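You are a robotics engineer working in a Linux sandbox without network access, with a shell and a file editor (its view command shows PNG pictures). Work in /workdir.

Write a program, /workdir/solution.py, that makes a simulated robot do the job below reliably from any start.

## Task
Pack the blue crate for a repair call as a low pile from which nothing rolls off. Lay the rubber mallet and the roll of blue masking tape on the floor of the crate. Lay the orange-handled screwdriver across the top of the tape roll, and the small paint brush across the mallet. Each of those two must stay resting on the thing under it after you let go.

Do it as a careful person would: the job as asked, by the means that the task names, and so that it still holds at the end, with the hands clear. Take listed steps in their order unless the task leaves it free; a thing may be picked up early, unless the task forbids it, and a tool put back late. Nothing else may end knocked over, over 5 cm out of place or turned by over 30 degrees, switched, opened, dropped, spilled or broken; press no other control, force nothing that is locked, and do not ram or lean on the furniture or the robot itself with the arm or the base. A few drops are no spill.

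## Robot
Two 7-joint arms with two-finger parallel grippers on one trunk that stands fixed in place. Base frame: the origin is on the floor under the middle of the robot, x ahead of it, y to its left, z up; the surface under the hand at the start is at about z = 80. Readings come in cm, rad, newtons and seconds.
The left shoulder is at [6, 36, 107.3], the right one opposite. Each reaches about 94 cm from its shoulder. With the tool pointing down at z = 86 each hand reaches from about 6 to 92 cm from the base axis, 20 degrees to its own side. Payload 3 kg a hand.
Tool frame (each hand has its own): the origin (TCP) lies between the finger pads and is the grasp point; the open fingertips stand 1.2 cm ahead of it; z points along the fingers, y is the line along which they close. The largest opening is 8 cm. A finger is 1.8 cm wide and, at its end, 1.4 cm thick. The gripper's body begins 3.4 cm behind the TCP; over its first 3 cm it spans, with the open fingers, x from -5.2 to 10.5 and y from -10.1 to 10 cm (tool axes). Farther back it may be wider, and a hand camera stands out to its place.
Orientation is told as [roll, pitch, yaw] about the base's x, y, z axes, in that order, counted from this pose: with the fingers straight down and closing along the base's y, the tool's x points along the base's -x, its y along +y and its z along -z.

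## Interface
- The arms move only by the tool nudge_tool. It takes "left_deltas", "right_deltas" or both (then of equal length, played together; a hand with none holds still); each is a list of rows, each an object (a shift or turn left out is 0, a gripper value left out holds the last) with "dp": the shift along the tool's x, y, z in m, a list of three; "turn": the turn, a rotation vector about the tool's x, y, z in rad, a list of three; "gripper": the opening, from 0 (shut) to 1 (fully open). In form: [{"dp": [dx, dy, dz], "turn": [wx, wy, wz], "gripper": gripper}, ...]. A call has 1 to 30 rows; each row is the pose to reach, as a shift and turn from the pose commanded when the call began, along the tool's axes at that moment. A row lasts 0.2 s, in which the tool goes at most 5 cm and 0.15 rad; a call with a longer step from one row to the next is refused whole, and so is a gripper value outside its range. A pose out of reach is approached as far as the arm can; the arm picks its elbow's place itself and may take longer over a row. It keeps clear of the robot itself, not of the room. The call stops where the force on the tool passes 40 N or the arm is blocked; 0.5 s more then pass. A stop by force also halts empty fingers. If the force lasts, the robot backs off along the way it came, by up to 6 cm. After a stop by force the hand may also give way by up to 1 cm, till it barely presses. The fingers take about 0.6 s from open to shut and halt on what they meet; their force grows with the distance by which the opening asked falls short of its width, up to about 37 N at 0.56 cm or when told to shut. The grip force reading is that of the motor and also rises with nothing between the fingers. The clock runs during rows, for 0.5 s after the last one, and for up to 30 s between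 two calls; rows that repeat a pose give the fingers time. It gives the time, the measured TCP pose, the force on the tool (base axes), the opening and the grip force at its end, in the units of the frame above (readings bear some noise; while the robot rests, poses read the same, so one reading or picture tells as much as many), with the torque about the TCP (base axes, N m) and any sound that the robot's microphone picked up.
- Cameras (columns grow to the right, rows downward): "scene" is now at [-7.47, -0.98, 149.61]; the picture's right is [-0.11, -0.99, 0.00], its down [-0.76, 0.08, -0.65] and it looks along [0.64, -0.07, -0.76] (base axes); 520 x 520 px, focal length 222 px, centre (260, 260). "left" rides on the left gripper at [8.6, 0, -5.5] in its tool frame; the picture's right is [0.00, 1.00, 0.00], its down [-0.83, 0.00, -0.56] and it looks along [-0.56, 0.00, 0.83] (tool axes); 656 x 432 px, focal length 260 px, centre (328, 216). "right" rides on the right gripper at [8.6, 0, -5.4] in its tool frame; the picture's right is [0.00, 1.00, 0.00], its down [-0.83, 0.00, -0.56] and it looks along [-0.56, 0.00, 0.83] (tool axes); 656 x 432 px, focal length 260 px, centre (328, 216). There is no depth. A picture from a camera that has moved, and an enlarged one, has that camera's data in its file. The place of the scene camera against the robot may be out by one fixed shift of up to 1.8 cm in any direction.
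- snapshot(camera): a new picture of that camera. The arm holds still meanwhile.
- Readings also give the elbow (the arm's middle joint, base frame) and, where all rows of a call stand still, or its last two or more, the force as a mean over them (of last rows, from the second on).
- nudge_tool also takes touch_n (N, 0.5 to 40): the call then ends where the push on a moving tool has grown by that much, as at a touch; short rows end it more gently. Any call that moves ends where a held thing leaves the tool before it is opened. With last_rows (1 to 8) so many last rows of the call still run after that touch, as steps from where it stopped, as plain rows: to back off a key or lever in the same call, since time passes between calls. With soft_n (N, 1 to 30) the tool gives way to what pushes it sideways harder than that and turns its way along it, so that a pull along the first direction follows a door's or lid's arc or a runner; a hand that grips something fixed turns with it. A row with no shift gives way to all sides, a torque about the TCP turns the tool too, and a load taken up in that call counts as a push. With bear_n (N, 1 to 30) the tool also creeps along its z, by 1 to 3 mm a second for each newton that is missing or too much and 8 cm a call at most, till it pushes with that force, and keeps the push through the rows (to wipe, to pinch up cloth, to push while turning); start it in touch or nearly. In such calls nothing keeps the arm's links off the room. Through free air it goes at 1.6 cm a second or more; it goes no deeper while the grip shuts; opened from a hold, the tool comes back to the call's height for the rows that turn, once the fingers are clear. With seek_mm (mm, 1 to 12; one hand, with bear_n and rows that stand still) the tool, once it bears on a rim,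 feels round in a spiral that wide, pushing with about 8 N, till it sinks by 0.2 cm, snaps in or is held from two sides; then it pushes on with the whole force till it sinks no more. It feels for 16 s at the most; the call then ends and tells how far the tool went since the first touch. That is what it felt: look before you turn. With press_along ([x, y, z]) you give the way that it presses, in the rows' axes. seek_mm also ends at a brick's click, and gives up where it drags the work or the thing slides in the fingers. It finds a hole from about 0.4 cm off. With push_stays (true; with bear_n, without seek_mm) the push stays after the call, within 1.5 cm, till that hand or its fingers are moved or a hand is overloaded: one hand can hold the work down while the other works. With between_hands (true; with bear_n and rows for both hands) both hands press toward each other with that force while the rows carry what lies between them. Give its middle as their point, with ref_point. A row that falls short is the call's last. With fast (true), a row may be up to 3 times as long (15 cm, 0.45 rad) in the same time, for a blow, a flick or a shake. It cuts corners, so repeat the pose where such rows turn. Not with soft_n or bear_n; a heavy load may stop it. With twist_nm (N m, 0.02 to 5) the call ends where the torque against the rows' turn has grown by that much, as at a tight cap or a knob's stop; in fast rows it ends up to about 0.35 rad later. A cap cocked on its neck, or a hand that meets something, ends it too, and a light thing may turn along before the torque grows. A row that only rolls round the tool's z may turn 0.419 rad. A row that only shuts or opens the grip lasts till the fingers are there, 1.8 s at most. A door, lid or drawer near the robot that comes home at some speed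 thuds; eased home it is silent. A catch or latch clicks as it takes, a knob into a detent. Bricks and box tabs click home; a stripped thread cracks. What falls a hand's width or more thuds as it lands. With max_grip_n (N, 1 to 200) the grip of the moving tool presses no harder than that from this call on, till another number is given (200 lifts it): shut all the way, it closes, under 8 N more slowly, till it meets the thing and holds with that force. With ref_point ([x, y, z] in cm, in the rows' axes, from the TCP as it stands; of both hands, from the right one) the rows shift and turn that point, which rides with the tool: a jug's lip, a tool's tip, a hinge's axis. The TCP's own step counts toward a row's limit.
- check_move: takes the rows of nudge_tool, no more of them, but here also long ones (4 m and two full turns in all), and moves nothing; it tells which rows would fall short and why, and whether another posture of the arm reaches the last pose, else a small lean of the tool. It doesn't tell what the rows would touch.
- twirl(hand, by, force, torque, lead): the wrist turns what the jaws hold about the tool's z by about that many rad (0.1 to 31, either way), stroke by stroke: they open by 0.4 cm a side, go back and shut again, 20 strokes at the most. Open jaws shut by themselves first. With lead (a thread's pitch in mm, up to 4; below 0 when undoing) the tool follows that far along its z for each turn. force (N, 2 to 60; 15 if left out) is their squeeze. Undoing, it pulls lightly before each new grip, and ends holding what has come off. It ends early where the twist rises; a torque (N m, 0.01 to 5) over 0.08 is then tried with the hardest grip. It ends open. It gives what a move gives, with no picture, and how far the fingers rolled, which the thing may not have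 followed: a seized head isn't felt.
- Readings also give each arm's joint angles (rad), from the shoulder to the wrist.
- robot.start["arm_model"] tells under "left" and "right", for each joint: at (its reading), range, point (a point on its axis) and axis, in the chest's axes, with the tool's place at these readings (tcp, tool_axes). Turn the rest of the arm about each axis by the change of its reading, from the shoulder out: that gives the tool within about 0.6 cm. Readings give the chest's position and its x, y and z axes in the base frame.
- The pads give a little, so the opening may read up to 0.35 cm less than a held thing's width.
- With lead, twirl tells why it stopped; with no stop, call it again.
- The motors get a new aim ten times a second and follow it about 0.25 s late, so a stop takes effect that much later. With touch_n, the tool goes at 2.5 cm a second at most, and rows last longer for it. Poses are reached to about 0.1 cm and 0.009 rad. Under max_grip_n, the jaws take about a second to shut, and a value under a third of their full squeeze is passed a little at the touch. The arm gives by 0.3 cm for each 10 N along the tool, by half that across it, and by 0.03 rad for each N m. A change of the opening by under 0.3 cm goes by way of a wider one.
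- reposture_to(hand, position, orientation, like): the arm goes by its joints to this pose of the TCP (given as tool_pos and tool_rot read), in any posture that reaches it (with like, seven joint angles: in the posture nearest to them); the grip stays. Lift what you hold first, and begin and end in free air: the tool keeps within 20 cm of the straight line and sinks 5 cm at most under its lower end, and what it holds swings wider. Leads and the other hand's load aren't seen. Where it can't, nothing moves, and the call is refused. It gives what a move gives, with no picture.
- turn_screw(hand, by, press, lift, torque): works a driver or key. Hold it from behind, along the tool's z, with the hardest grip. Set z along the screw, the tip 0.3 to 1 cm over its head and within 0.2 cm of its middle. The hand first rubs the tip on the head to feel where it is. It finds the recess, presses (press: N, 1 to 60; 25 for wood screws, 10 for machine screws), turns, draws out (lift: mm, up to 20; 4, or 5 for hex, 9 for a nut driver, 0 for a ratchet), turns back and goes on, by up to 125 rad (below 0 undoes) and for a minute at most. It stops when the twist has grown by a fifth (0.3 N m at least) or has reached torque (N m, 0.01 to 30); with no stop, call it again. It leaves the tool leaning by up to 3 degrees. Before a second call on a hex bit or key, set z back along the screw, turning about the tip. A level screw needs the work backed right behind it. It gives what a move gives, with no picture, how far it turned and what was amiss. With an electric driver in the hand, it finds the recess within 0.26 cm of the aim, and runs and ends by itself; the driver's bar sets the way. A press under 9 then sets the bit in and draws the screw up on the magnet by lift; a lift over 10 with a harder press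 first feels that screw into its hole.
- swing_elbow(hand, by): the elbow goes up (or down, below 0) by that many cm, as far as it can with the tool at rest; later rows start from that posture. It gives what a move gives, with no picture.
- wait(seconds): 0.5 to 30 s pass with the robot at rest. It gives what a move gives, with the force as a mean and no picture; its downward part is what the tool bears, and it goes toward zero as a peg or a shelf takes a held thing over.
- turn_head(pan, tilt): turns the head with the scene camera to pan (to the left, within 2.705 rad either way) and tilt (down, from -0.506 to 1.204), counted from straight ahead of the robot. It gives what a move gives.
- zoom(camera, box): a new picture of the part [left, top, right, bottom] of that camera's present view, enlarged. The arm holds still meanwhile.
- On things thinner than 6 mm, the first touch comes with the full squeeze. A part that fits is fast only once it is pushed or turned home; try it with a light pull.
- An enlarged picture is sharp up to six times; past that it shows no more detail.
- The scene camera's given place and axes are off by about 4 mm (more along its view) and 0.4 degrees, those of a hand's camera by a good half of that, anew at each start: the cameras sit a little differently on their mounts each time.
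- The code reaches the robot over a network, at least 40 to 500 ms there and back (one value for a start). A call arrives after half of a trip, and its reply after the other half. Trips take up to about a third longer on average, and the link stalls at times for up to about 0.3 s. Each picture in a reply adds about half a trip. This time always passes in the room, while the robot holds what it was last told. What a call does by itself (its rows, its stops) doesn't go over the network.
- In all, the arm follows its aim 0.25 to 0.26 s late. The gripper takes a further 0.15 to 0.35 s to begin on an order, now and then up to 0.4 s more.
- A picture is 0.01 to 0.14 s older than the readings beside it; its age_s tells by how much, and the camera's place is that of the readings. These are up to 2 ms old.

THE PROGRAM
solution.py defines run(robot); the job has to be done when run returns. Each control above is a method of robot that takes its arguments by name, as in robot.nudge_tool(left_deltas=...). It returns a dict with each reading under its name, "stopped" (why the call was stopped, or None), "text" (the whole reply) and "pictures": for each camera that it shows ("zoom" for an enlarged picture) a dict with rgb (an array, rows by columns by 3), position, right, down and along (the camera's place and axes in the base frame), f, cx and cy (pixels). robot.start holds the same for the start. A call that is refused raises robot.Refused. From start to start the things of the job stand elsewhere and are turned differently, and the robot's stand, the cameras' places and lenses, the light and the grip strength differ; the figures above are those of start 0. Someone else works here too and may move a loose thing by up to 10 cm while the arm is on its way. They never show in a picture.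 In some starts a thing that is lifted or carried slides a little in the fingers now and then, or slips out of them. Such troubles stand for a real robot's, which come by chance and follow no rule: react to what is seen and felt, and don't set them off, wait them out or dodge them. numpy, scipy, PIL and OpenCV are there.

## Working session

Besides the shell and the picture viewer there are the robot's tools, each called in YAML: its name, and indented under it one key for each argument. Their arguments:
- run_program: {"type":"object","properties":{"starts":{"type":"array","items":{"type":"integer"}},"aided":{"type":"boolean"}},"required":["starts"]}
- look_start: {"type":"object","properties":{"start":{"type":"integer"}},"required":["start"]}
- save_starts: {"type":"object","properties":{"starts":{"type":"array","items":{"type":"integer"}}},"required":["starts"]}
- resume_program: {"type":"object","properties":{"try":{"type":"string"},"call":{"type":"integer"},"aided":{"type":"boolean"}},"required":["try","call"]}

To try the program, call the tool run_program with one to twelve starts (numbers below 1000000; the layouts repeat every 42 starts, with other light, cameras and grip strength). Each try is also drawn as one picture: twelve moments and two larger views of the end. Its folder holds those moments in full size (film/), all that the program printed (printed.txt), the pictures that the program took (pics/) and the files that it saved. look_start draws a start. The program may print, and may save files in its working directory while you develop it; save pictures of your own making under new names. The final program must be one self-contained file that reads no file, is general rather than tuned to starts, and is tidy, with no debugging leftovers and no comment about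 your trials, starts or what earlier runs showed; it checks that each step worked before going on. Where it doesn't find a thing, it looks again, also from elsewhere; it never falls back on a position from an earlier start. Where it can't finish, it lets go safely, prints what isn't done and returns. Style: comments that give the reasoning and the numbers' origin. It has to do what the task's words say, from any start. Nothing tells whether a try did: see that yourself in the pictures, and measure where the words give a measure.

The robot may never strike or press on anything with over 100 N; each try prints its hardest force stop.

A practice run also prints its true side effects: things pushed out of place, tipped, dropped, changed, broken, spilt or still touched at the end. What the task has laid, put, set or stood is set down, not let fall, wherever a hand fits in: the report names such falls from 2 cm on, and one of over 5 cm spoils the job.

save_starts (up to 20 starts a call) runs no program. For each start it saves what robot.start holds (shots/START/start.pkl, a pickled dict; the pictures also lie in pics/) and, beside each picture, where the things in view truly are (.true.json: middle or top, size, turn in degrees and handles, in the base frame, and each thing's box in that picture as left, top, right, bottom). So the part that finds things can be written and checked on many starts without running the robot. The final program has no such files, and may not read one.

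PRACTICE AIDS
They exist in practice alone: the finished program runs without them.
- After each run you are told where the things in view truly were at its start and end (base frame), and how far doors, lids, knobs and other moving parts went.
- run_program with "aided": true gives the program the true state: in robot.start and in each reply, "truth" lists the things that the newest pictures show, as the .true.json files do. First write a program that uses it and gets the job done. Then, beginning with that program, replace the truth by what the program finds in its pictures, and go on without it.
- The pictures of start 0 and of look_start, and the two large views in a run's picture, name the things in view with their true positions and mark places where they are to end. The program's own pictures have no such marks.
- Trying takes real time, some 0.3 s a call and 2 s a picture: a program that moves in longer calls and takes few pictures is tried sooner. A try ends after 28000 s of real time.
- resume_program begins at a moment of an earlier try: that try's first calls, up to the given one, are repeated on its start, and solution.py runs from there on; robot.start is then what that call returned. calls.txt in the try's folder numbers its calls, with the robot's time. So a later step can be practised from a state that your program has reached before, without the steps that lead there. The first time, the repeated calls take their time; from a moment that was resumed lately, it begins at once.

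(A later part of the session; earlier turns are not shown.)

```bash
cd /workdir/dev; cat p1_geom.py
```

```text
"""Pack the crate: mallet and tape on its floor, screwdriver across the tape, brush across the mallet.

Lengths are in cm and angles in rad; a pose is a 4 x 4 matrix. Everything is found with the hand
cameras by fitting the things' shapes to the colours seen. Every carry is planned against the
arm's reach and the room, felt for with the wrist, and checked in a picture afterwards.
"""
import copy
import itertools
from collections import namedtuple

import cv2
import numpy as np
from scipy import ndimage
from scipy.spatial.transform import Rotation

# ------------------------------------------------------------------------------------ geometry

TABLE_Z = 80.0
FLOOR_Z = 80.6                          # the crate's floor
RIM_Z = 95.0                            # the crate measures 40 x 30 x 15
CRATE_HALF = np.array([20.0, 15.0])
CRATE_CORNERS = np.array([(u, v, 0.0) for u in (-20.0, 20.0) for v in (-15.0, 15.0)])
RIM_OUTER = np.array([19.65, 14.75])    # half sizes of the rim's light top face, as pictured
RIM_INNER = np.array([18.7, 13.8])
DOWN = np.diag([-1.0, 1.0, -1.0, 1.0])  # the tool's axes at zero roll, pitch and yaw


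def pose(x=0.0, y=0.0, z=0.0, yaw=0.0, pitch=0.0, roll=0.0):
    """One pose, or a stack of them if the arguments are arrays. Pitch lowers the +x end."""
    x, y, z, yaw, pitch, roll = np.broadcast_arrays(x, y, z, yaw, pitch, roll)
    out = np.tile(np.eye(4), (x.size, 1, 1))
    out[:, :3, :3] = Rotation.from_euler('xyz', np.c_[roll.ravel(), pitch.ravel(), yaw.ravel()]).as_matrix()
    out[:, :3, 3] = np.c_[x.ravel(), y.ravel(), z.ravel()]
    return out.reshape(x.shape + (4, 4))


def combos(*values):
    """All combinations of the values, as one array for each argument."""
    return [v.ravel() for v in np.meshgrid(*values, indexing='ij')]


def around(count):
    """So many angles, spread evenly over a full turn."""
    return np.arange(count) * 2 * np.pi / count


def inverse(frame):
    return np.linalg.inv(frame)


def apply(frame, points):
    """Points (M, 3) given in the frame, or in each of a stack of frames, in the outer frame."""
    return np.asarray(points, float) @ np.swapaxes(frame[..., :3, :3], -1, -2) + frame[..., None, :3, 3]


def shifted(frame, shift):
    out = frame.copy()
    out[..., :3, 3] += shift
    return out


def raised(frame, height):
    return shifted(frame, (0, 0, height))


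def unit(v):
    return v / np.maximum(np.linalg.norm(v, axis=-1, keepdims=True), 1e-9)


def wrap(angle):
    return (angle + np.pi) % (2 * np.pi) - np.pi


def yaw_of(frame):
    return np.arctan2(frame[..., 1, 0], frame[..., 0, 0])


def pitch_of(frame):
    return -np.arcsin(np.clip(frame[..., 2, 0], -1, 1))


def tilt_of(frame):
    return np.arccos(np.clip(np.abs(frame[..., 2, 2]), 0, 1))


def gap(a, b):
    """Level distance between two poses."""
    return np.linalg.norm(a[..., :2, 3] - b[..., :2, 3], axis=-1)


def distance(a, b):
    return np.linalg.norm(a[..., :3, 3] - b[..., :3, 3], axis=-1)


def angle_between(a, b):
    return np.arccos(np.clip((np.sum(a[..., :3, :3] * b[..., :3, :3], axis=(-1, -2)) - 1) / 2, -1, 1))


def blend(a, b, shares):
    """Poses on the straight way from a to b."""
    out = np.tile(a, (len(shares), 1, 1))
    turn = Rotation.from_matrix(a[:3, :3].T @ b[:3, :3]).as_rotvec()
    out[:, :3, :3] = a[:3, :3] @ Rotation.from_rotvec(np.outer(shares, turn)).as_matrix()
    return shifted(out, np.outer(shares, b[:3, 3] - a[:3, 3]))


def corners(xs, ys, zs):
    return np.array(list(itertools.product(xs, ys, zs)), float)


# -------------------------------------------------------------------------------------- things

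# BACK is the blue of table and crate, SOLID any other colour, SHINY whatever bare metal may mirror.
BACK, DARK, PALE, YELLOW, ORANGE, SOLID, SHINY, ANY = range(8)


def rod(*stations, half_thickness=None):
    """Corner points of a convex piece along x from (x, half width) pairs; round unless flattened."""
    angles = around(16)
    return np.array([(x, w * np.cos(a), (half_thickness or w) * np.sin(a)) for x, w in stations for a in angles])


def disc(radius, z):
    angles = around(36)
    return np.c_[radius * np.cos(angles), radius * np.sin(angles), np.full(36, z)]


class Thing:
    """A thing of the job: its shape and colours, measured in enlarged pictures, and where it is.

    Its frame sits on its long axis at half its length, with x toward the head, tip or bristles.
    """
    name = ''
    pieces = ()        # (colour, corner points) of convex pieces
    key = 0.0          # x of a boldly coloured spot on the axis, from which a search starts
    sure = 0.62        # a fit this good is not matched by the stators and clutter around
    height = 0.0       # of the frame over a flat surface that the thing lies on
    pitch = 0.0        # with which it lies there
    balance = 0.0      # x of its centre of mass
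    bars = ()          # its plan as round-ended bars: (one end, other end, radius, top)
    bulky = 0          # so many of the first bars are in the way even of the hand that holds it
    holds = ()         # (x, y, z, yaw of the hand, width, cost); no cost: fit for dragging only
    rolls = (0.0,)     # sideways leans of the hand with which it can be held
    tips = (0.0, -0.5, 0.5, -1.0, 1.0)  # rolls at which it may come to lie against something
    same = pose()[None]  # turns that leave it as it is
    slide = 1.5        # how far it is taken to slide in the fingers, if a picture says so
    spots = ()         # (x, y, top, half width) where a fingertip may stroke it
    rub = 0.0, 4.0     # x of the middle of its friction on the table, and how widely that is spread
    foot = None        # x and radius of the end on which it stands if it falls across the rim
    stroke_n = 4.0     # press with which the pads' friction drags it
    touch_n = 3.0      # push that tells that it is down

    def __init__(self):
        self.pose = None
        self.support = None  # the thing that it is to rest on
        balls = np.array([(*centre, 0.0, radius, top) for a, b, radius, top in self.bars
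                          for centre in np.linspace(a, b, int(np.hypot(*np.subtract(a, b)) / 1.5) + 2)])
        self.balls, self.radii = balls[:, :3], balls[:, 3]
        self.underside = np.concatenate([ball[:3] + disc(ball[3], -ball[4])[::4] for ball in balls])

    def lying(self, x, y, yaw, surface=TABLE_Z):
        return pose(x, y, surface + self.height, yaw, self.pitch)

    def lowest(self, where):
        return apply(where, np.concatenate([piece for _, piece in self.pieces]))[..., 2].min(-1)

    def tipped(self, where):
        """The pose, and the same rolled up against something to either side, its lowest point staying."""
        poses = where @ pose(roll=self.tips)
        return shifted(poses, np.outer(self.lowest(where) - self.lowest(poses), (0, 0, 1)))

    def heading(self, where):
        return yaw_of(where)

    def moved_from(self, before):
        """The level shift and turn that lead from an earlier pose to the present one."""
        return (pose(*self.pose[:2, 3], 0, self.heading(self.pose))
                @ inverse(pose(*before[:2, 3], 0, self.heading(before))))

    def astray(self, where):
        """The farthest that any part of it lies from where this pose would have it."""
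        points = apply(where, self.balls)
        return np.linalg.norm(apply(self.moved_from(where), points) - points, axis=1).max()


class Mallet(Thing):
    name = 'mallet'
    pieces = ((DARK, rod((-5.05, 2.5), (-4.6, 2.8), (0, 2.9), (4.6, 2.8), (5.05, 2.5))[:, [1, 0, 2]] + [13.1, 0, 0]),
              *((colour, rod(*stations) * [1, 1, 0.8]) for colour, *stations in (  # the handle is oval
                  (YELLOW, (-2.8, 1.2), (10.25, 1.2)),
                  (YELLOW, (-6.4, 1.35), (-4.0, 1.42), (-2.8, 1.2)),
                  (DARK, (-15.0, 1.6), (-6.4, 1.4)),
                  (ANY, (-15.95, 1.2), (-15.0, 1.6)))))
    key, height, pitch, balance = 3.0, 2.1, -0.06, 8.6
    bars = (((11.7, -3.8), (11.7, 3.8), 1.5, 2.6), ((14.5, -3.8), (14.5, 3.8), 1.5, 2.6),
            ((-14.5, 0), (-4, 0), 1.5, 1.3), ((-2.5, 0), (10, 0), 1.4, 1.0))
    bulky = 2
    # It is held by the shaft next to the head, near its centre of mass, best with the camera
    # over the handle. Beside a wall it can still be dragged by the head.
    holds = ((7.5, 0, 0.3, 0, 2.4, 0.0), (7.5, 0, 0.3, np.pi, 2.4, 1.5),
             (6.2, 0, 0.3, 0, 2.4, 0.7), (6.2, 0, 0.3, np.pi, 2.4, 2.0),
             *((13.1, y, 0.5, yaw, 5.7, None) for y in (-3.2, 3.2) for yaw in (-np.pi / 2, np.pi / 2)))
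    rolls = (-0.24, -0.12, 0.0, 0.12, 0.24)
    slide = 0.1  # the fingers hide its head, so a picture cannot tell
    spots = (7.5, 0, 1.0, 1.2), (0, 0, 1.0, 1.2), (-9, 0, 1.2, 1.5), (-13.5, 0, 1.3, 1.6)
    rub, stroke_n = (8.6, 7.0), 10.0
    foot = 13.1, 2.9


class Tape(Thing):
    name = 'tape'
    # The tape is as blue as the table, so only the top of its card core is looked for.
    pieces = ((ANY, disc(3.8, 1.3)), (SOLID, disc(4.15, 1.25)))
    key, height, sure = 3.97, 1.25, 0.82
    bars = (((0, 0), (0, 0), 5.6, 1.25),)
    holds = ((0, 4.7, 0.3, 0, 1.8, 0.0), (0, 4.7, 0.3, np.pi, 1.8, 0.0))  # too wide to span: pinched by its wall
    same = pose(yaw=around(24))
    spots = tuple((x, y, 1.25, 0.9) for x, y, _ in disc(4.7, 0)[::3])

    def heading(self, where):
        return 0.0


class Screwdriver(Thing):
    name = 'screwdriver'
    pieces = ((ORANGE, rod((-10.2, 0.6), (-9.7, 1.3), (-8.6, 1.65))),
              (DARK, rod((-8.6, 1.65), (-6.0, 1.7), (-2.4, 1.25))),
              (ORANGE, rod((-2.4, 1.25), (-0.6, 1.3), (0.0, 0.9))),
              (SOLID, rod((0.0, 0.3), (9.5, 0.3), (10.2, 0.1))))
    key, height, pitch, balance = -5.5, 1.3, 0.04, -2.2
    bars = (((-8.6, 0), (-1.5, 0), 1.7, 1.7), ((0, 0), (10, 0), 0.3, 0.3))
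    holds = tuple((x, 0, z, yaw, width, cost) for yaw in (0, np.pi) for x, z, width, cost in (
        (-5.0, 0.4, 3.2, 0.0), (-7.0, 0.4, 3.3, 1.5), (-1.3, 0.3, 2.6, 1.5),
        *((x, 0.3, 0.55, cost) for x in (1.8, 4.5, 7.5) for cost in (None, 3.0 + x / 2))))
    tips, same = (0.0,), pose(roll=np.linspace(-0.16, 0.16, 5))
    spots = (-4.5, 0, 1.55, 1.6), (-7.0, 0, 1.6, 1.7), (3.5, 0, 0.3, 0.3), (7.0, 0, 0.3, 0.3)
    rub = -5.0, 4.0
    foot = -8.6, 1.6


class Brush(Thing):
    name = 'brush'
    pieces = ((PALE, rod((-7.7, 0.25), (-7.2, 0.78), (-5.8, 1.04), (-2.2, 0.72), half_thickness=0.45)),
              (PALE, rod((-2.2, 0.68), (-0.1, 1.42), (1.25, 1.68), half_thickness=0.45)),
              (SHINY, rod((1.25, 1.72), (3.9, 1.72), half_thickness=0.55)),
              (DARK, rod((3.9, 1.7), (7.6, 1.8), half_thickness=0.5)))
    key, height, balance = 5.7, 0.6, 0.48  # on the mallet it stays level within 0.3 cm of this
    bars = (((-6.7, 0), (0, 0), 1.0, 0.6), ((1.0, 0), (6.3, 0), 1.85, 0.6))
    holds = tuple((x, 0, 0.85, yaw, width, cost) for yaw in (0, np.pi)
                  for x, width, cost in ((2.5, 3.5, 0.0), (-5.2, 2.0, 3.0)))
    spots = (0.5, 0, 0.5, 1.6), (2.5, 0, 0.6, 1.7), (-5.2, 0, 0.45, 1.0), (5.5, 0, 0.5, 1.8)
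    touch_n = 1.5
```

```bash
cd /workdir/dev; cat p2_vision.py
```

```text
# -------------------------------------------------------------------------------------- vision

def soft(value, width):
    return 0.5 + 0.5 * np.tanh(value / width)


def colour_cast(picture):
    """By how much (log of red over blue) the table looks warmer than usual, or None if little of it shows."""
    r, g, b = np.asarray(picture['rgb'], float)[::4, ::4].reshape(-1, 3).T
    blue = (b > r + 15) & (b > g + 8) & (b > 70)
    # Its blue measures -0.81 in neutral light. Some of any difference is sheen, so not all of it counts.
    return 0.8 * (np.median(np.log((r[blue] + 1) / b[blue])) + 0.81) if blue.mean() > 0.07 else None


class View:
    """A hand camera's picture as soft colour classes, with the hand itself masked out."""

    def __init__(self, picture, tool, opening, cast=0.0):
        self.eye = np.array(picture['position'], float)
        self.axes = np.array([picture['right'], picture['down'], picture['along']], float)
        self.f = picture['f']
        self.centre = np.array([picture['cx'], picture['cy']]) - 0.5  # array indices are pixel middles
        rgb = picture['rgb'] * np.exp([-cast / 2, 0.0, cast / 2])
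        r, g, b = cv2.split(cv2.GaussianBlur(rgb.astype(np.float32), (0, 0), 0.6))
        self.shade = np.log(g + 10)
        # Warmth reads about -0.3 on blue (and on the green floor, by the second term), 0 on black,
        # 0.15 on wood and 0.3 on yellow and orange, whatever the brightness; limits lie halfway.
        green = np.maximum(0, g - np.maximum(r, b)) / (g + 10)
        warmth = (r - b) / (r + b + 20) - green
        solid = soft(warmth + 0.12, 0.07)
        self.blue = (1 - solid) * (green < 0.05) * soft(b - 75, 15)  # lit blue: table, crate and tape
        light = np.maximum(soft(g - 135, 30), soft(warmth - 0.13, 0.05))
        vivid = soft(warmth - 0.18, 0.06)
        red = soft((r - g) / (r + g + 20) - 0.11, 0.04)
        self.classes = np.stack([1 - solid, solid * (1 - light), solid * light,
                                 vivid * (1 - red), vivid * red, solid, soft(0.09 - warmth, 0.06), 0.5 + 0 * solid])
        a = opening / 2
        finger = np.r_[corners((-1.05, 1.05), (a - 0.15, a + 1.6), (1.35, -0.8)),
                       corners((-1.4, 1.4), (a + 0.1, a + 3.1), (-3.6,))]
        mask = np.ones(r.shape, np.uint8)
        for piece in (finger, finger * [1, -1, 1], corners((-5.2, 2.3), (-10.1, 10.1), (-3.4,))):
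            hull = cv2.convexHull(self.project(apply(tool, piece)).astype(np.int32))
            cv2.fillConvexPoly(mask, hull, 0)
        mask[[0, 1, -2, -1], :] = mask[:, [0, 1, -2, -1]] = 0  # what falls outside is clipped to the border
        self.open = mask.astype(np.float32)

    def project(self, points):
        q = (points - self.eye) @ self.axes.T
        return self.centre + self.f * q[..., :2] / np.maximum(q[..., 2:], 1.0)  # a held tip may be behind the lens

    def pixels(self, points):
        """Row and column for each point, kept inside the picture."""
        at = self.project(points)
        return np.clip(at[..., 1], 0, self.open.shape[0] - 1), np.clip(at[..., 0], 0, self.open.shape[1] - 1)

    def sample(self, image, points):
        """The image, and whether the room is in view there, at a grid of points."""
        row, col = (v.astype(np.float32) for v in self.pixels(points))
        return cv2.remap(image, col, row, cv2.INTER_LINEAR), cv2.remap(self.open, col, row, cv2.INTER_LINEAR) > 0.99


class Outline:
    """The borders between a thing's colours as seen from `eye`, all in the thing's frame."""

    def __init__(self, thing, eye, spacing=0.35):
        self.eye = eye
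        self.cones = []  # nearest piece last, so that it covers the others
        points, normals, inside = [], [], []
        for colour, piece in sorted(thing.pieces, key=lambda p: -np.linalg.norm(p[1].mean(0) - eye)):
            ahead = unit(piece.mean(0) - eye)
            side = unit(np.cross(ahead, [0.6, 0.8, 0.05]))
            rays = piece - eye
            flat = rays @ np.array([side, np.cross(ahead, side)]).T / np.maximum(rays @ ahead, 0.1)[:, None]
            start = piece[cv2.convexHull(flat.astype(np.float32), returnPoints=False)[:, 0]]
            end = np.roll(start, -1, axis=0)
            planes = unit(np.cross(start - eye, end - eye))
            planes *= -np.sign(planes @ ahead)[:, None]
            self.cones.append((colour, planes))
            walked = np.r_[0, np.cumsum(np.linalg.norm(end - start, axis=1))]
            along = np.arange(spacing / 2, walked[-1], spacing)
            edge = np.searchsorted(walked, along) - 1
            points.append(start[edge] + unit(end - start)[edge] * (along - walked[edge])[:, None])
            normals.append(planes[edge])
            inside.append(np.full(len(edge), colour))
        points, normals, inside = map(np.concatenate, (points, normals, inside))
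        outside = self.colour_at(points + 0.15 * normals)
        keep = (self.colour_at(points - 0.15 * normals) == inside) & (outside != inside)
        keep &= (inside != ANY) & (outside != ANY) & (inside != SHINY) & ((inside != SOLID) | (outside == BACK))
        self.points, self.normals, self.inside, self.outside = points[keep], normals[keep], inside[keep], outside[keep]

    def colour_at(self, points):
        colour = np.full(len(points), BACK)
        for piece_colour, planes in self.cones:
            colour[((points - self.eye) @ planes.T).max(1) < 0] = piece_colour
        return colour

    def probes(self, stride):
        """Points on both sides of the borders, the colour due at each, and weights that sum to 1."""
        points = np.concatenate([(self.points + d * self.normals)[k % stride::stride]
                                 for k, d in enumerate((-0.7, -0.17, 0.35, 0.8))])
        colour = self.colour_at(points)
        points, colour = points[colour != ANY], colour[colour != ANY]
        weight = 1 / np.sqrt(np.bincount(colour)[colour])  # small coloured parts tell the most
        back = (colour == BACK) | (colour == SHINY)
        weight[back] *= weight[~back].sum() / (weight[back].sum() + 1e-9)  # so that bare table scores nothing
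        return points, colour, weight / weight.sum()


def agreement(view, poses, probes):
    """For each pose: how well the colours fit (-1 to 1; unseen probes add 0) and the share in view."""
    points, colour, weight = probes
    scores, shares = [], []
    for chunk in np.array_split(poses, len(poses) // 1500 + 1):
        row, col = (np.rint(v).astype(np.intp) for v in view.pixels(apply(chunk, points)))
        seen = view.open[row, col]
        scores.append((seen * (2 * view.classes[colour, row, col] - 1)) @ weight)
        shares.append(seen @ weight)
    return np.concatenate(scores), np.concatenate(shares)


def outline_in(view, thing, where):
    return Outline(thing, apply(inverse(where), [view.eye])[0])


Fit = namedtuple('Fit', 'pose quality share')  # how well the part in view fits (up to 1); the share in view


def fit_of(views, thing, where):
    """Two views disagree by the camera's own error, so then each may shift the thing by 0.25 cm."""
    play = corners((0, -0.25, 0.25), (0, -0.25, 0.25), (0,))[:1 if len(views) == 1 else 9]
    poses = shifted(np.tile(where, (len(play), 1, 1)), play)
    score = share = 0.0
    for view in views:
        scores, shares = agreement(view, poses, outline_in(view, thing, where).probes(1))
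        score, share = score + scores.max(), share + shares[scores.argmax()]
    return Fit(where, score / max(share, 1e-3), share / len(views))


def without(view, things):
    """The view with those of the things masked out that it shows where they are thought to be, since
    parts of them could pass for another. Its list `present` leaves out the things that it shows gone."""
    masked, cover = copy.copy(view), np.zeros(view.open.shape, np.uint8)
    fits = {thing: fit_of([view], thing, thing.pose) for thing in things}
    masked.present = [thing for thing, fit in fits.items() if fit.quality > 0.25 or fit.share < 0.4]
    for thing, fit in fits.items():
        if fit.quality > 0.25 and not isinstance(thing, Tape):  # the tape's thin ring passes for nothing else
            for _, piece in thing.pieces:
                points = apply(thing.pose, piece)
                hull = cv2.convexHull(view.project(points).astype(np.int32))
                margin = 0.6 * view.f / np.linalg.norm(points.mean(0) - view.eye)  # for the pose's error
                cv2.polylines(cv2.fillConvexPoly(cover, hull, 1), [hull], True, 1, int(2 * margin) + 1)
    masked.open = view.open * (1 - cv2.dilate(cover * (view.classes[SOLID] > 0.4), np.ones((3, 3))))
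    return masked


def border_misses(view, thing, where, reach):
    """Points and normals of the outline, how far the nearest colour border is from each, and weights."""
    outline = outline_in(view, thing, where)
    offsets = np.arange(-reach - 0.3, reach + 0.31, 0.05)
    row, col = view.pixels(apply(where, outline.points[:, None] + offsets[:, None] * outline.normals[:, None]))
    inner, outer = (ndimage.map_coordinates(view.classes, [colour[:, None] + 0 * row, row, col], order=1)
                    for colour in (outline.inside, outline.outside))
    seen = ndimage.minimum_filter1d(view.open[row.astype(np.intp), col.astype(np.intp)], 9, axis=1)
    step = -seen * ndimage.gaussian_filter1d(inner - outer, 2.0, order=1, axis=1)
    peak = np.argmax(step * np.exp(-0.5 * (offsets / reach) ** 2), axis=1)
    near = np.maximum(step, 0) * (np.abs(offsets - offsets[peak, None]) < 0.26)
    miss = near ** 2 @ offsets / ((near ** 2).sum(1) + 1e-9)
    # A clean border sums to 2. Neighbouring points share their errors, so each counts as good to 0.25 cm.
    weight = seen[:, len(offsets) // 2] * (near.sum(1) / 2 / 0.25) ** 2
    return outline.points, outline.normals, miss, weight


def refine(views, thing, where, prior, spread, pivot=(0.0, 0.0, 0.0)):
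    """Slide the outline onto the colour borders near it (least squares, stray borders weighted down).

    `spread` tells how far the pose may be from `prior`: along, then about, the thing's x, y and z
    at its point `pivot`.
    """
    stiffness, centre = np.diag(np.asarray(spread, float) ** -2), pose(*pivot)
    for reach in (1.2, 0.8, 0.5, 0.5, 0.3, 0.3):
        borders = [border_misses(view, thing, where, reach) for view in views]
        points, normals, miss, trust = map(np.concatenate, zip(*borders))
        slope = np.c_[normals, np.cross(points - pivot, normals)]
        off = inverse(prior @ centre) @ where @ centre
        off = np.r_[off[:3, 3], Rotation.from_matrix(off[:3, :3]).as_rotvec()]
        move = np.zeros(6)
        for scale in (reach / 2, reach / 3, reach / 4):
            weighted = slope.T * trust / (1 + ((miss - slope @ move) / scale) ** 2)
            move = np.linalg.solve(weighted @ slope + stiffness, weighted @ miss - stiffness @ off)
        where = where @ centre @ pose(*move[:3], *move[:2:-1]) @ inverse(centre)
    return fit_of(views, thing, where)


def merit(fit):
    return fit.quality * np.sqrt(fit.share)


def likeliest(views, thing, poses, count, about=None):
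    """The few poses, not alike, that fit the colours best. The outline is that of the pose `about`
    which they lie around, or else that from above."""
    if not len(poses):
        return []
    score = 0
    for view in views:
        outline = Outline(thing, np.array([0, 0, 60.0])) if about is None else outline_in(view, thing, about)
        score = score + agreement(view, poses, outline.probes(4))[0]
    best = []
    for _ in range(count):
        best.append(poses[np.argmax(score)])
        score[(gap(poses, best[-1]) < 1.5) & (angle_between(poses, best[-1]) < 0.25)] = -np.inf
    return best


def occupied(view, spots, height):
    """Each of the spots over which the view is not blue at this height, once for every heading."""
    row, col = (np.rint(v).astype(np.intp) for v in view.pixels(spots + [0, 0, height]))
    spots = spots[view.open[row, col] * view.classes[SOLID, row, col] > 0.3]
    index, yaw = combos(np.arange(len(spots)), around(60))
    return spots[index], yaw


def lying_at(view, thing, spots):
    """All ways in which the thing could lie flat with its key spot over one of the spots."""
    spots, yaw = occupied(view, spots, thing.height + 1.0)
    x, y, z = spots.T
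    return thing.lying(x - thing.key * np.cos(yaw), y - thing.key * np.sin(yaw), yaw, z)


def perched_at(view, thing, spots, crate):
    """All ways in which the thing could lie on the crate's rim: balanced on a wall, or across a corner."""
    def inside_by(points):
        return (RIM_INNER + 0.5 - np.abs(apply(inverse(crate), points)[..., :2])).min(-1)

    poses = lying_at(view, thing, spots[np.abs(inside_by(spots)) < 10.0] * [1, 1, 0] + [0, 0, RIM_Z])
    depth = inside_by(apply(poses, [(thing.balance, 0, 0)]))[:, 0]
    return poses[(depth > -2.0) & (depth < 6.0)]


def leaning_at(view, thing, spots, crate):
    """All ways in which the thing could have its foot on one of the spots and lean on the crate."""
    foot, radius = thing.foot
    feet, yaw = occupied(view, spots, radius)
    steps = np.arange(3.0, np.abs(thing.balls[:, 0] - foot).max() + 1.5, 0.25)
    plan = apply(inverse(crate) @ pose(*feet.T, yaw), np.outer(-np.sign(foot) * steps, (1, 0, 0)))
    wall = (np.abs(plan[..., :2]) < RIM_OUTER).all(-1) & (np.abs(plan[..., :2]) > RIM_INNER).any(-1)
    run = steps[wall.argmax(1)]
    # It lies on the rim, its axis about 1.5 cm higher, or if it is too short for that ends at the wall.
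    slope = np.minimum(np.arctan2(RIM_Z + 1.5 - feet[:, 2] - radius, run), np.arccos(run / steps[-1]))
    return (raised(pose(*feet.T, yaw, np.sign(foot) * slope), radius) @ pose(-foot))[wall.any(1) & (slope > 0.15)]


def rim_scores(view, centre, yaw, span, cell):
    """How well the rim's eight edges fit changes of shade, for crate centres on a square grid."""
    margin = int(round(span / cell))
    half = np.rint((RIM_OUTER + 1.0) / cell).astype(int) + margin
    u, v = np.meshgrid(*(np.arange(-h, h + 1) * cell for h in half), indexing='ij')
    points = apply(pose(*centre, RIM_Z, yaw), np.stack([u, v, 0 * u], -1))
    values, seen = view.sample(np.dstack([view.shade, view.blue]), points)
    lag = max(1, int(round(0.2 / cell)))
    total = 0
    for axis in (0, 1):
        shade, blue, known = (np.swapaxes(m, 0, axis) for m in (values[..., 0], values[..., 1], seen))
        rise = (np.roll(shade, -lag, 0) - np.roll(shade, lag, 0)) * np.roll(known, -lag, 0) * np.roll(known, lag, 0)
        # Averaging along the wall keeps long straight edges and wipes out slots and clutter.
        rise = np.tanh(ndimage.uniform_filter1d(rise, int(3 / cell), axis=1) / 0.25)
        length = int(2 * RIM_INNER[1 - axis] / cell) | 1
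        window = slice(half[1 - axis] - margin, half[1 - axis] + margin + 1)
        signed, plain, foreign = (ndimage.uniform_filter1d(m, length, axis=1)[:, window]
                                  for m in (rise, np.abs(rise), known * (1 - blue)))
        rows = half[axis] + np.arange(-margin, margin + 1)
        score = 0
        for side in (-1, 1):
            outer, inner = side * RIM_OUTER[axis] / cell, side * RIM_INNER[axis] / cell
            # The rim is blue and faces the light, so it is mostly brighter than what lies beside it.
            for line, offset in ((0.3 * plain - 0.7 * side * signed, outer), (0.3 * plain + 0.7 * side * signed, inner),
                                 (-1.5 * foreign, (outer + inner) / 2)):
                score = score + ndimage.shift(line, (-offset, 0), order=1)[rows]
        total = total + np.swapaxes(score, 0, axis)
    return total / 8


def fit_crate(views, about, turns, span, cell, loyalty=0.0):
    """The crate's best pose within `span` and these turns of the pose `about`, and its score.

    `loyalty` is the score that a move of 1 cm must gain; it holds what the views leave open.
    """
    best = (about, -np.inf)
    for turn in turns:
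        score = sum(rim_scores(view, about[:2, 3], yaw_of(about) + turn, span, cell) for view in views)
        u, v = np.meshgrid(*[(np.arange(len(score)) - len(score) // 2) * cell] * 2, indexing='ij')
        score = score - loyalty * (u ** 2 + v ** 2 + (15 * turn) ** 2)
        if score.max() > best[1]:
            best = (about @ pose(yaw=turn) @ pose(u.flat[score.argmax()], v.flat[score.argmax()]), score.max())
    return best


def refine_crate(views, about):
    return fit_crate(views, about, np.radians(np.arange(-2.0, 2.1, 0.5)), 1.6, 0.1, loyalty=0.015)[0]


def measure_table(left, right):
    """The table's near, right and left edge and the pile's front and right end, from two high views."""
    xs, ys = np.arange(35, 125, 0.5), np.arange(-80, 70, 0.5)
    points = np.stack([*np.meshgrid(xs, ys, indexing='ij'), np.full((len(xs), len(ys)), TABLE_Z)], -1)

    def profile(view, image, x_range, y_range, axis):
        """The mean of the image along a strip of the table, for each x (axis 0) or y (axis 1)."""
        value, seen = view.sample(image, points)
        seen &= ((points[..., :2] >= [x_range[0], y_range[0]]) & (points[..., :2] <= [x_range[1], y_range[1]])).all(-1)
        return (value * seen).sum(1 - axis) / np.maximum(seen.sum(1 - axis), 1)

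    def onset(values, places, depth):
        """Where the values step up and stay up for `depth` cm."""
        n = int(2 * depth)
        sums = np.r_[0, np.cumsum(np.r_[np.zeros(n), values, np.zeros(n)])]
        return places[np.argmax((sums[2 * n:] - 2 * sums[n:-n] + sums[:-2 * n])[:len(values)])]

    y_left = onset(profile(left, left.blue, (58, 90), (0, 70), 1)[::-1], ys[::-1], 8)
    y_right = onset(profile(right, right.blue, (58, 90), (-80, -20), 1), ys, 8)
    near = onset(profile(left, left.blue, (35, 80), (y_left - 14, y_left - 2), 0)
                 + profile(right, right.blue, (35, 80), (y_right + 2, y_right + 14), 0), xs, 8)
    front = onset(profile(left, 1 - left.blue, (85, 125), (y_left - 35, y_left - 8), 0), xs, 12)
    end = onset(profile(right, 1 - right.blue, (front + 1, front + 9), (y_right + 2, y_right + 45), 1), ys, 8)
    return near, y_right, y_left, front - 1.0, end - 1.0  # the pile's round parts bulge by about 1 cm
```

```bash
cd /workdir/dev; sed -n 1,340p p3_plan.py
```

```text
# ------------------------------------------------------------------------------------ planning

HOVER_Z = 99.5      # TCP height at which the hand is clear of the rim
RELEASE = 1.6       # by so much the fingers open to let go
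HOOK_GAP = 2.6      # from the crate's wall to the TCP: half the shut fingers and 1.2 cm to spare
IMPOSSIBLE = 1000.0  # cost of what cannot be done; an easy move costs about 0 to 3
LONGEST_SPAN = 71.3  # shoulder to wrist; the stretched arm measures 71.9
LEAST_BEND = 0.17    # forearm to tool; with less the wrist nears its singular, straight pose
TWIST_RANGE = (-3.648, 2.077)  # of the last joint

# The hand as balls (x, y, z, radius) in the tool's frame: body, side box, camera, last link, knob.
HAND = np.array([
    *((x, y, z, 0) for x, z in ((-2.1, -3.5), (2.1, -3.5), (-2.6, -9), (2.6, -9)) for y in np.linspace(-9.8, 9.8, 7)),
    *((x, y, -6, 0) for x in (-2.6, 2.6) for y in (-10.1, 10.1)),
    *((x, y, z, 0) for x, z in ((-5.2, -4.9), (-5.2, -8.8)) for y in (-1.6, 1.6)),
    *((x, y, z, 0) for x, z in ((8.7, -5.3), (10.6, -6.4), (9.5, -8.5)) for y in (-1.6, 1.6)), (6, 0, -8, 1.5),
    (0, 0, -14, 4.7), (0, 0, -20.7, 5.2), (0, -7.5, -13, 2), (0, 7.5, -13, 2)])


def finger_points(opening):
    """Points in the tool's frame, for each opening: the eight corners of the fingertips, four of the
    knuckles, and three on the way along which the fingers shut."""
    tip, knuckle = corners((-0.9, 0.9), (0, 1.4), (1.2,)), corners((-1.0, 1.0), (2.0,), (-1.0,))
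    points = np.r_[tip, tip * [1, -1, 1], knuckle, knuckle * [1, -1, 1], [(0, 0, 1.2)] * 3]
    sides = np.repeat([1, -1, 1, -1, 0.5, 0, -0.5], [4, 4, 2, 2, 1, 1, 1])[:, None] * [0, 0.5, 0]
    return points + np.asarray(opening)[..., None, None] * sides


def posture(side, tools):
    """The arm (side: 1 left, -1 right) at these tool poses, elbow up, from its link lengths.

    Returns shoulder-to-wrist span, the wrist's bend and twist, and balls that cover the forearm.
    """
    shoulder = np.array([6.0, 36.0 * side, 107.3])
    across, along = tools[..., :3, 0], tools[..., :3, 2]
    flange = tools[..., :3, 3] - 20.7 * along
    forearm = unit(flange - shoulder)
    for _ in range(5):  # the wrist sits 8.8 cm beside the tool's axis, toward the forearm
        inward = unit(np.sum(forearm * along, -1, keepdims=True) * along - forearm)
        wrist = flange + 8.8 * inward
        span = np.linalg.norm(wrist - shoulder, axis=-1, keepdims=True)
        line = (wrist - shoulder) / span
        up = unit([0, 0, 1] - line[..., 2:] * line)
        drop = np.arccos(np.clip((span ** 2 + 39.28 ** 2 - 32.66 ** 2) / (2 * 39.28 * span), -1, 1)) + 0.211
        forearm = np.cos(drop) * line - np.sin(drop) * up
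    bend = np.arcsin(np.clip(-np.sum(along * (np.sin(drop) * line + np.cos(drop) * up), -1), -1, 1))
    twist = side * np.arctan2(np.sum(np.cross(across, inward) * along, -1), np.sum(across * inward, -1))
    middle = np.mean(TWIST_RANGE)
    inner = side * np.cross(inward, along)  # the wrist's housing stands out to this side
    balls = [wrist - back * forearm + out * inner for back, out in ((0, 0), (0, 8), (9, 8), (18, 4), (28, 0))]
    return span[..., 0], bend, middle + wrap(twist - middle), np.stack(balls, -2), np.array([5.5, 5.3, 4.0, 5.5, 6.5])


def turn_between(side, a, b):
    """About how far the hand turns from a to b, going the way round that keeps the last joint in its range."""
    bearings = [np.arctan2(tool[..., 1, 3] - 36.0 * side, tool[..., 0, 3] - 6.0) for tool in (a, b)]
    return side * (posture(side, b)[2] - posture(side, a)[2]) + bearings[1] - bearings[0]


def strain(value, least, easy):
    """A cost that is 0 from `easy` on, 1 at `least` and impossible beyond."""
    x = np.maximum(0, (easy - value) / (easy - least))
    return np.where(x > 1, IMPOSSIBLE * x, x * x)


def prism_distance(level, above):
    """Distance to an upright prism from the level distance to its outline and the height over its top."""
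    return np.hypot(np.maximum(level, 0), np.maximum(above, 0)) + np.minimum(np.maximum(level, above), 0)


def bar_distance(points, bar):
    a, b, radius, _ = bar
    dx, dy = points[..., 0] - a[0], points[..., 1] - a[1]
    ux, uy = b[:2] - a[:2]
    t = np.clip((dx * ux + dy * uy) / (ux * ux + uy * uy + 1e-9), 0, 1)
    return np.hypot(dx - t * ux, dy - t * uy) - radius


def bars_at(bars, where):
    """A thing's bars in the base frame."""
    out = []
    for a, b, radius, top in bars:
        a, b = apply(where, [(*a, 0), (*b, 0)])
        out.append((a, b, radius, max(a[2], b[2]) + top))
    return out


def apart(thing, other):
    """Level clearance between two things."""
    points = apply(thing.pose, thing.balls)
    return min((bar_distance(points, bar) - thing.radii).min() for bar in bars_at(other.bars, other.pose))


def hover_over(tools, height=HOVER_Z):
    out = tools.copy()
    out[..., 2, 3] = np.maximum(out[..., 2, 3], height)
    return out


def cheapest(costs, *arrays):
    """For each index on the first of three axes: the least cost and what belongs to it in each array."""
    at = np.arange(len(costs)), *np.unravel_index(costs.reshape(len(costs), -1).argmin(1), costs.shape[1:])
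    return [a[at] for a in (costs, *arrays)]


class Grasps:
    """The ways to hold a thing: the tool's pose in its frame, the width gripped, and a cost."""

    def __init__(self, thing):
        hold, pitch, roll = combos(np.arange(len(thing.holds)), np.linspace(-0.84, 0.84, 15), thing.rolls)
        x, y, z, yaw, self.width, cost = np.array(thing.holds, float)[hold].T
        # Most things lie a little aslant; taking that out lets a plain grasp be upright.
        self.tool = pose(x, y, z, pitch=-thing.pitch) @ pose(yaw=yaw, pitch=pitch, roll=roll) @ DOWN
        self.firm = ~np.isnan(cost)
        self.plain = np.isin(np.round(np.abs(pitch), 2), (0.0, 0.36)) & (roll == 0)
        self.cost = np.where(self.firm, cost, 2.0) + 3 * pitch ** 2 + 12 * roll ** 2
        body = apply(self.tool, HAND[:, :3])  # leaning far, it would meet the thing itself
        free = [prism_distance(bar_distance(body, bar), body[..., 2] - bar[3]) for bar in bars_at(thing.bars, pose())]
        self.cost += strain((np.min(free, 0) - HAND[:, 3]).min(-1), 0.0, 1.0)


class Room:
    """What is known of table, pile, crate and things, and what it costs to work among them."""

    def __init__(self):
        self.things = self.mallet, self.tape, self.screwdriver, self.brush = Mallet(), Tape(), Screwdriver(), Brush()
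        self.screwdriver.support, self.brush.support = self.tape, self.mallet
        self.grasps = {thing: Grasps(thing) for thing in self.things}
        self.crate = None
        self.near = self.right = self.left = self.pile_end = None
        self.pile_front = np.inf
        self.failures = []  # tool poses at which something went wrong

    def in_crate(self, points):
        return (np.abs(apply(inverse(self.crate), points)[..., :2]) < RIM_INNER).all(-1)

    def holds(self, thing):
        return thing.pose is not None and self.in_crate(thing.pose[None, :3, 3])[0]

    def move_crate(self, where):
        for thing in filter(self.holds, self.things):
            thing.pose = where @ inverse(self.crate) @ thing.pose
        self.crate = where

    def surface(self, where):
        return np.where(self.in_crate(where[..., None, :3, 3])[..., 0], FLOOR_Z, TABLE_Z)

    def flat(self, thing, where):
        return thing.lying(*where[:2, 3], yaw_of(where), self.surface(where))

    def lies_flat(self, thing, where):
        return where[2, 3] < self.surface(where) + thing.height + 1.0 and tilt_of(where) < 0.17

    def can_slide(self, thing):
        """Not if it is up on the rim or leans on it."""
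        return thing.pose[2, 3] < FLOOR_Z + 6.0

    def rest(self, thing, where, others):
        """How the thing would rest at this place and heading: with its centre of mass as low as the
        surface and those of the others that lie flat there allow."""
        surface, flat = self.surface(where), self.flat(thing, where)
        points, ground = apply(flat, thing.balls), np.zeros(len(thing.balls))
        for other in others:
            if self.lies_flat(other, other.pose):
                for bar in bars_at(other.bars, other.pose):
                    ground = np.maximum(ground, (bar_distance(points, bar) < -0.3) * (bar[3] - 0.3 - surface))
        slopes = np.linspace(-0.6, 0.6, 25)
        lifts = (ground + np.outer(slopes, thing.balls[:, 0] - thing.balance)).max(1)
        k = np.argmin(lifts + 1.5 * np.abs(slopes))  # within 1.5 cm of balance it is taken to lie level
        return raised(flat, lifts[k]) @ pose(thing.balance, pitch=slopes[k]) @ pose(-thing.balance)

    def wall_distance(self, points, inside):
        """Distance to the crate for points (N, M, 3) that belong inside or outside it (N)."""
        uv = np.abs(apply(inverse(self.crate), points)[..., :2])
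        outer = prism_distance(*np.moveaxis(uv - CRATE_HALF, -1, 0))
        level = np.where(inside[..., None], (RIM_INNER - uv).min(-1), outer)
        return prism_distance(level, points[..., 2] - RIM_Z)

    def pile_distance(self, points):
        return prism_distance(self.pile_front - points[..., 0], self.pile_end - points[..., 1])

    def edge_distance(self, points):
        x, y = points[..., 0], points[..., 1]
        return np.minimum(x - self.near, np.minimum(y - self.right, self.left - y))

    def edge_cost(self, thing, poses):
        """A thing that rolls or slips near the table's edge is lost; they bounce up to 20 cm far."""
        centres = apply(poses, [(thing.balance, 0, 0)])[..., 0, :]
        return 6 * strain(self.edge_distance(centres), 0.0, 20.0) * (self.surface(poses) == TABLE_Z)

    def known(self, but=None):
        return [thing for thing in self.things if thing is not but and thing.pose is not None]

    def others(self, thing):
        """Bars of all that is in the way of work on this thing: its support is not, but for its bulk."""
        bars = []
        for other in self.known(but=thing):
            supports = other is thing.support and self.holds(other)
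            bars += bars_at(other.bars[:other.bulky] if supports else other.bars, other.pose)
        return bars

    def clearance(self, side, tools, opening, bars):
        """How near forearm, hand and fingers come to crate, pile, table and the bars, at each tool pose."""
        balls, radii = posture(side, tools)[3:]
        body = np.concatenate([balls, apply(tools, HAND[:, :3])], -2)
        points = np.concatenate([body, apply(tools, finger_points(opening))], -2)
        free = np.minimum(self.wall_distance(points, self.in_crate(tools[:, :3, 3])), self.pile_distance(points))
        # The crate's corners are thickened, as they could poke in between the hand's points.
        posts = [(corner, corner, 1.0, RIM_Z) for corner in apply(self.crate, CRATE_CORNERS)]
        for bar in bars + posts:  # loose things are seen from close by and give way, so they may come nearer
            free = np.minimum(free, prism_distance(bar_distance(points, bar), points[..., 2] - bar[3]) + 0.4)
        of_body, of_fingers = np.split(free, [body.shape[1]], axis=1)
        of_body = np.minimum(of_body, body[..., 2] - self.surface(tools)[:, None]) - np.r_[radii, HAND[:, 3]]
        return np.minimum(of_body.min(1), of_fingers.min(1))

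    def hand_cost(self, side, tools, opening, bars, slack=0.0):
        """Cost of coming straight down to these tool poses: reach, wrist limits and clearance.

        With a slack of 1 the limits keep almost no margin for error.
        """
        span, bend, twist = posture(side, np.array([tools, hover_over(tools)]))[:3]
        twist_left = np.minimum(twist.min(0) - TWIST_RANGE[0], TWIST_RANGE[1] - twist.max(0))
        cost = (strain(-span.max(0), -LONGEST_SPAN - 0.45 * slack, -69.0)
                + strain(bend.min(0), LEAST_BEND - 0.05 * slack, 0.45)
                + strain(twist_left, 0.2 - 0.1 * slack, 0.6))
        for failure in self.failures:  # so that the next try differs
            cost += 2.0 * (gap(tools, failure) < 1.5) * (1 + (angle_between(tools, failure) < 0.2))
        some = cost < IMPOSSIBLE  # clearance is dear to compute
        free = self.clearance(side, tools[some], np.broadcast_to(opening, some.shape)[some], bars)
        cost[some] += 3 * strain(free, 0.8 - 0.6 * slack, 2.5)
        return cost

    def free_space(self, thing, poses, bars, thin=0.0):
        """Level clearance of the thing at these poses from crate, pile, the bars and the table's edge.

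        Its parts with a radius under `thin` are left out.
        """
        points = apply(poses, thing.balls)
        inside = self.in_crate(poses[..., None, :3, 3])[..., 0]
        free = np.minimum(self.wall_distance(points, inside), self.pile_distance(points))
        for bar in bars:
            free = np.minimum(free, bar_distance(points, bar))
        free = np.where(inside[..., None], free, np.minimum(free, self.edge_distance(points) + 1.0))
        return (free - thing.radii)[..., thing.radii > thin].min(-1)

    def picks(self, side, thing, where, which, ends=None):
        """The best pick for each chosen grasp (and pose of the thing, if there are several), with
        little turning from there to the tool poses `ends`.

        Returns cost, tool pose, opening, and the thing's pose once the fingers have shut.
        """
        grasps = self.grasps[thing]
        width = grasps.width[which, None, None]
        frames = (where[..., None, :, :] @ thing.same)[..., None, :, :]
        tools = frames @ grasps.tool[which, None, None]
        # Beside a wall the open hand may come down off centre; shutting then draws the thing over.
        aside = np.array([0.0, -1.0, 1.0])
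        draw = (aside * (3.3 - width / 2))[..., None] * tools[..., :3, 1]
        tools, frames = (shifted(np.broadcast_to(f, draw.shape[:3] + (4, 4)), draw) for f in (tools, frames))
        opening = np.broadcast_to(np.where(aside == 0, np.minimum(width + 2.6, 8.0), 8.0), draw.shape[:3])
        # A leaning hand is drawn back until its lowest fingertip clears the surface.
        lowest = apply(tools, finger_points(opening)[..., :8, :])[..., 2].min(-1)
        back = np.maximum(0, self.surface(tools) + 0.25 - lowest) / -tools[..., 2, 2]
        tools = shifted(tools, -back[..., None] * tools[..., :3, 2])
        bars = self.others(thing) + (bars_at(thing.bars[:thing.bulky], where) if where.ndim == 2 else [])
        cost = np.empty(draw.shape[:3])
        for firm in (True, False):  # a hold for dragging may be on the bulk itself
            rows = grasps.firm[which] == firm
            cost[rows] = self.hand_cost(side, tools[rows], opening[rows], bars if firm else self.others(thing))
        cost += 3 * strain(-back, -0.7, 0.0) + 3 * np.abs(aside) + 2 * tilt_of(tools) ** 2
        if ends is not None:
            cost += 0.5 * np.abs(turn_between(side, tools, ends[:, None, None]))
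        return cheapest(cost, tools, opening, frames)

    def places(self, side, thing, goals, goal_costs, held, width, slack=0.0, now=None, loyalty=0.0):
        """The best set-down for each hold (the tool in the thing's frame): cost, tool pose, thing's pose.

        `loyalty` is the cost of each radian and each 10 cm from the tool pose `now`.
        """
        frames = goals[:, None] @ thing.same
        tools = frames @ held[:, None, None]
        cost = self.hand_cost(side, tools, np.reshape(width + RELEASE, (-1, 1, 1)), self.others(thing), slack)
        cost += goal_costs[:, None] + 2 * tilt_of(tools) ** 2
        if thing is self.screwdriver:  # leaning sideways, a fingertip would come down before the handle
            cost += strain(-np.abs(tools[..., 2, 1]), -0.1, 0.0)
        if now is not None:
            turn = np.maximum(angle_between(now, tools), np.abs(turn_between(side, now, tools)))
            cost += loyalty * (turn + gap(now, tools) / 10)
        return cheapest(cost, tools, np.broadcast_to(frames, tools.shape))

    def spots(self, spacing, margin):
        """Points on the table and the crate's floor, up to `margin` from the table's edge, short of the pile."""
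        x, y = combos(np.arange(self.near + margin, self.pile_front + 8, spacing),
                      np.arange(self.right + margin, self.left - margin, spacing))
        points = np.c_[x, y, 0 * x]
        points[:, 2] = np.where(self.in_crate(points), FLOOR_Z, TABLE_Z)
        return points[self.pile_distance(points) > 0]

    def stops(self, thing, avoiding=None):
        """Free poses in which the thing could be put down for a while; if it is to make way for
        another, on the table and a hand's width from that."""
        spots = self.spots(4.0, 3.0)
        index, turn = combos(np.arange(len(spots)), around(1 if thing is self.tape else 12))
        x, y, z = spots[index].T
        stops = thing.lying(x, y, yaw_of(thing.pose) + turn, z)
        bars = [(a, b, radius + 8.0 * (other is avoiding), top)
                for other in self.known(but=thing) for a, b, radius, top in bars_at(other.bars, other.pose)]
        return stops[(self.free_space(thing, stops, bars) > 2.5) & ((z == TABLE_Z) | (avoiding is None))]

    def ceiling(self):
        """The highest point on the table, but for the pile. A thing that is lost may lie on the rim;
        the mallet may lean on it, and then stands up to z = 108."""
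        tops = [bar[3] for thing in self.known() for bar in bars_at(thing.bars, thing.pose)]
        lost = [108.0 if thing is self.mallet else RIM_Z + 4.0 for thing in self.things if thing.pose is None]
        return max([RIM_Z, *tops, *lost])

    def ground(self, points, radii, carried):
        """The top of what lies within 2.5 cm of under each ball. Flat things are taken to be anywhere."""
        uv = np.abs(apply(inverse(self.crate), points)[..., :2])
        wall = np.maximum((RIM_INNER - uv).min(-1), prism_distance(*np.moveaxis(uv - CRATE_HALF, -1, 0)))
        top = np.where(wall < radii + 2.5, RIM_Z, TABLE_Z + 2.0)
        for other in self.known(but=carried):
            for bar in bars_at(other.bars, other.pose):
                top = np.maximum(top, (bar_distance(points, bar) < radii + 2.5) * bar[3])
        return top

    def free_path(self, side, start, end, carried=None, held=None):
        """Tool poses from start to end, in reach and off the pile. The empty hand goes over everything;
        a carried thing rises only where it must, so that it never has far to fall."""
        turns = Rotation.from_matrix((np.array([start, end]) @ DOWN)[:, :3, :3])
        headings = 2 * np.arctan2(*turns.as_quat()[:, 2:].T)
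        leans = (Rotation.from_rotvec(np.outer(-headings, (0, 0, 1))) * turns).as_rotvec()
        shoulder, turn = np.array([6.0, 36.0 * side]), turn_between(side, start, end)
        turn += wrap(headings[1] - headings[0] - turn)
        share = np.linspace(0, 1, int(max(gap(start, end) / 2, abs(turn) / 0.06)) + 2)
        position = start[:3, 3] + np.outer(share, end[:3, 3] - start[:3, 3])
        lean = leans[0] + np.outer(share, leans[1] - leans[0])
        load = apply(inverse(held), carried.underside) if carried else np.zeros((0, 3))
        body = np.r_[HAND[:, :3], finger_points(8.0), load]
        radii = np.pad(HAND[:, 3], (0, len(body) - len(HAND)))
```

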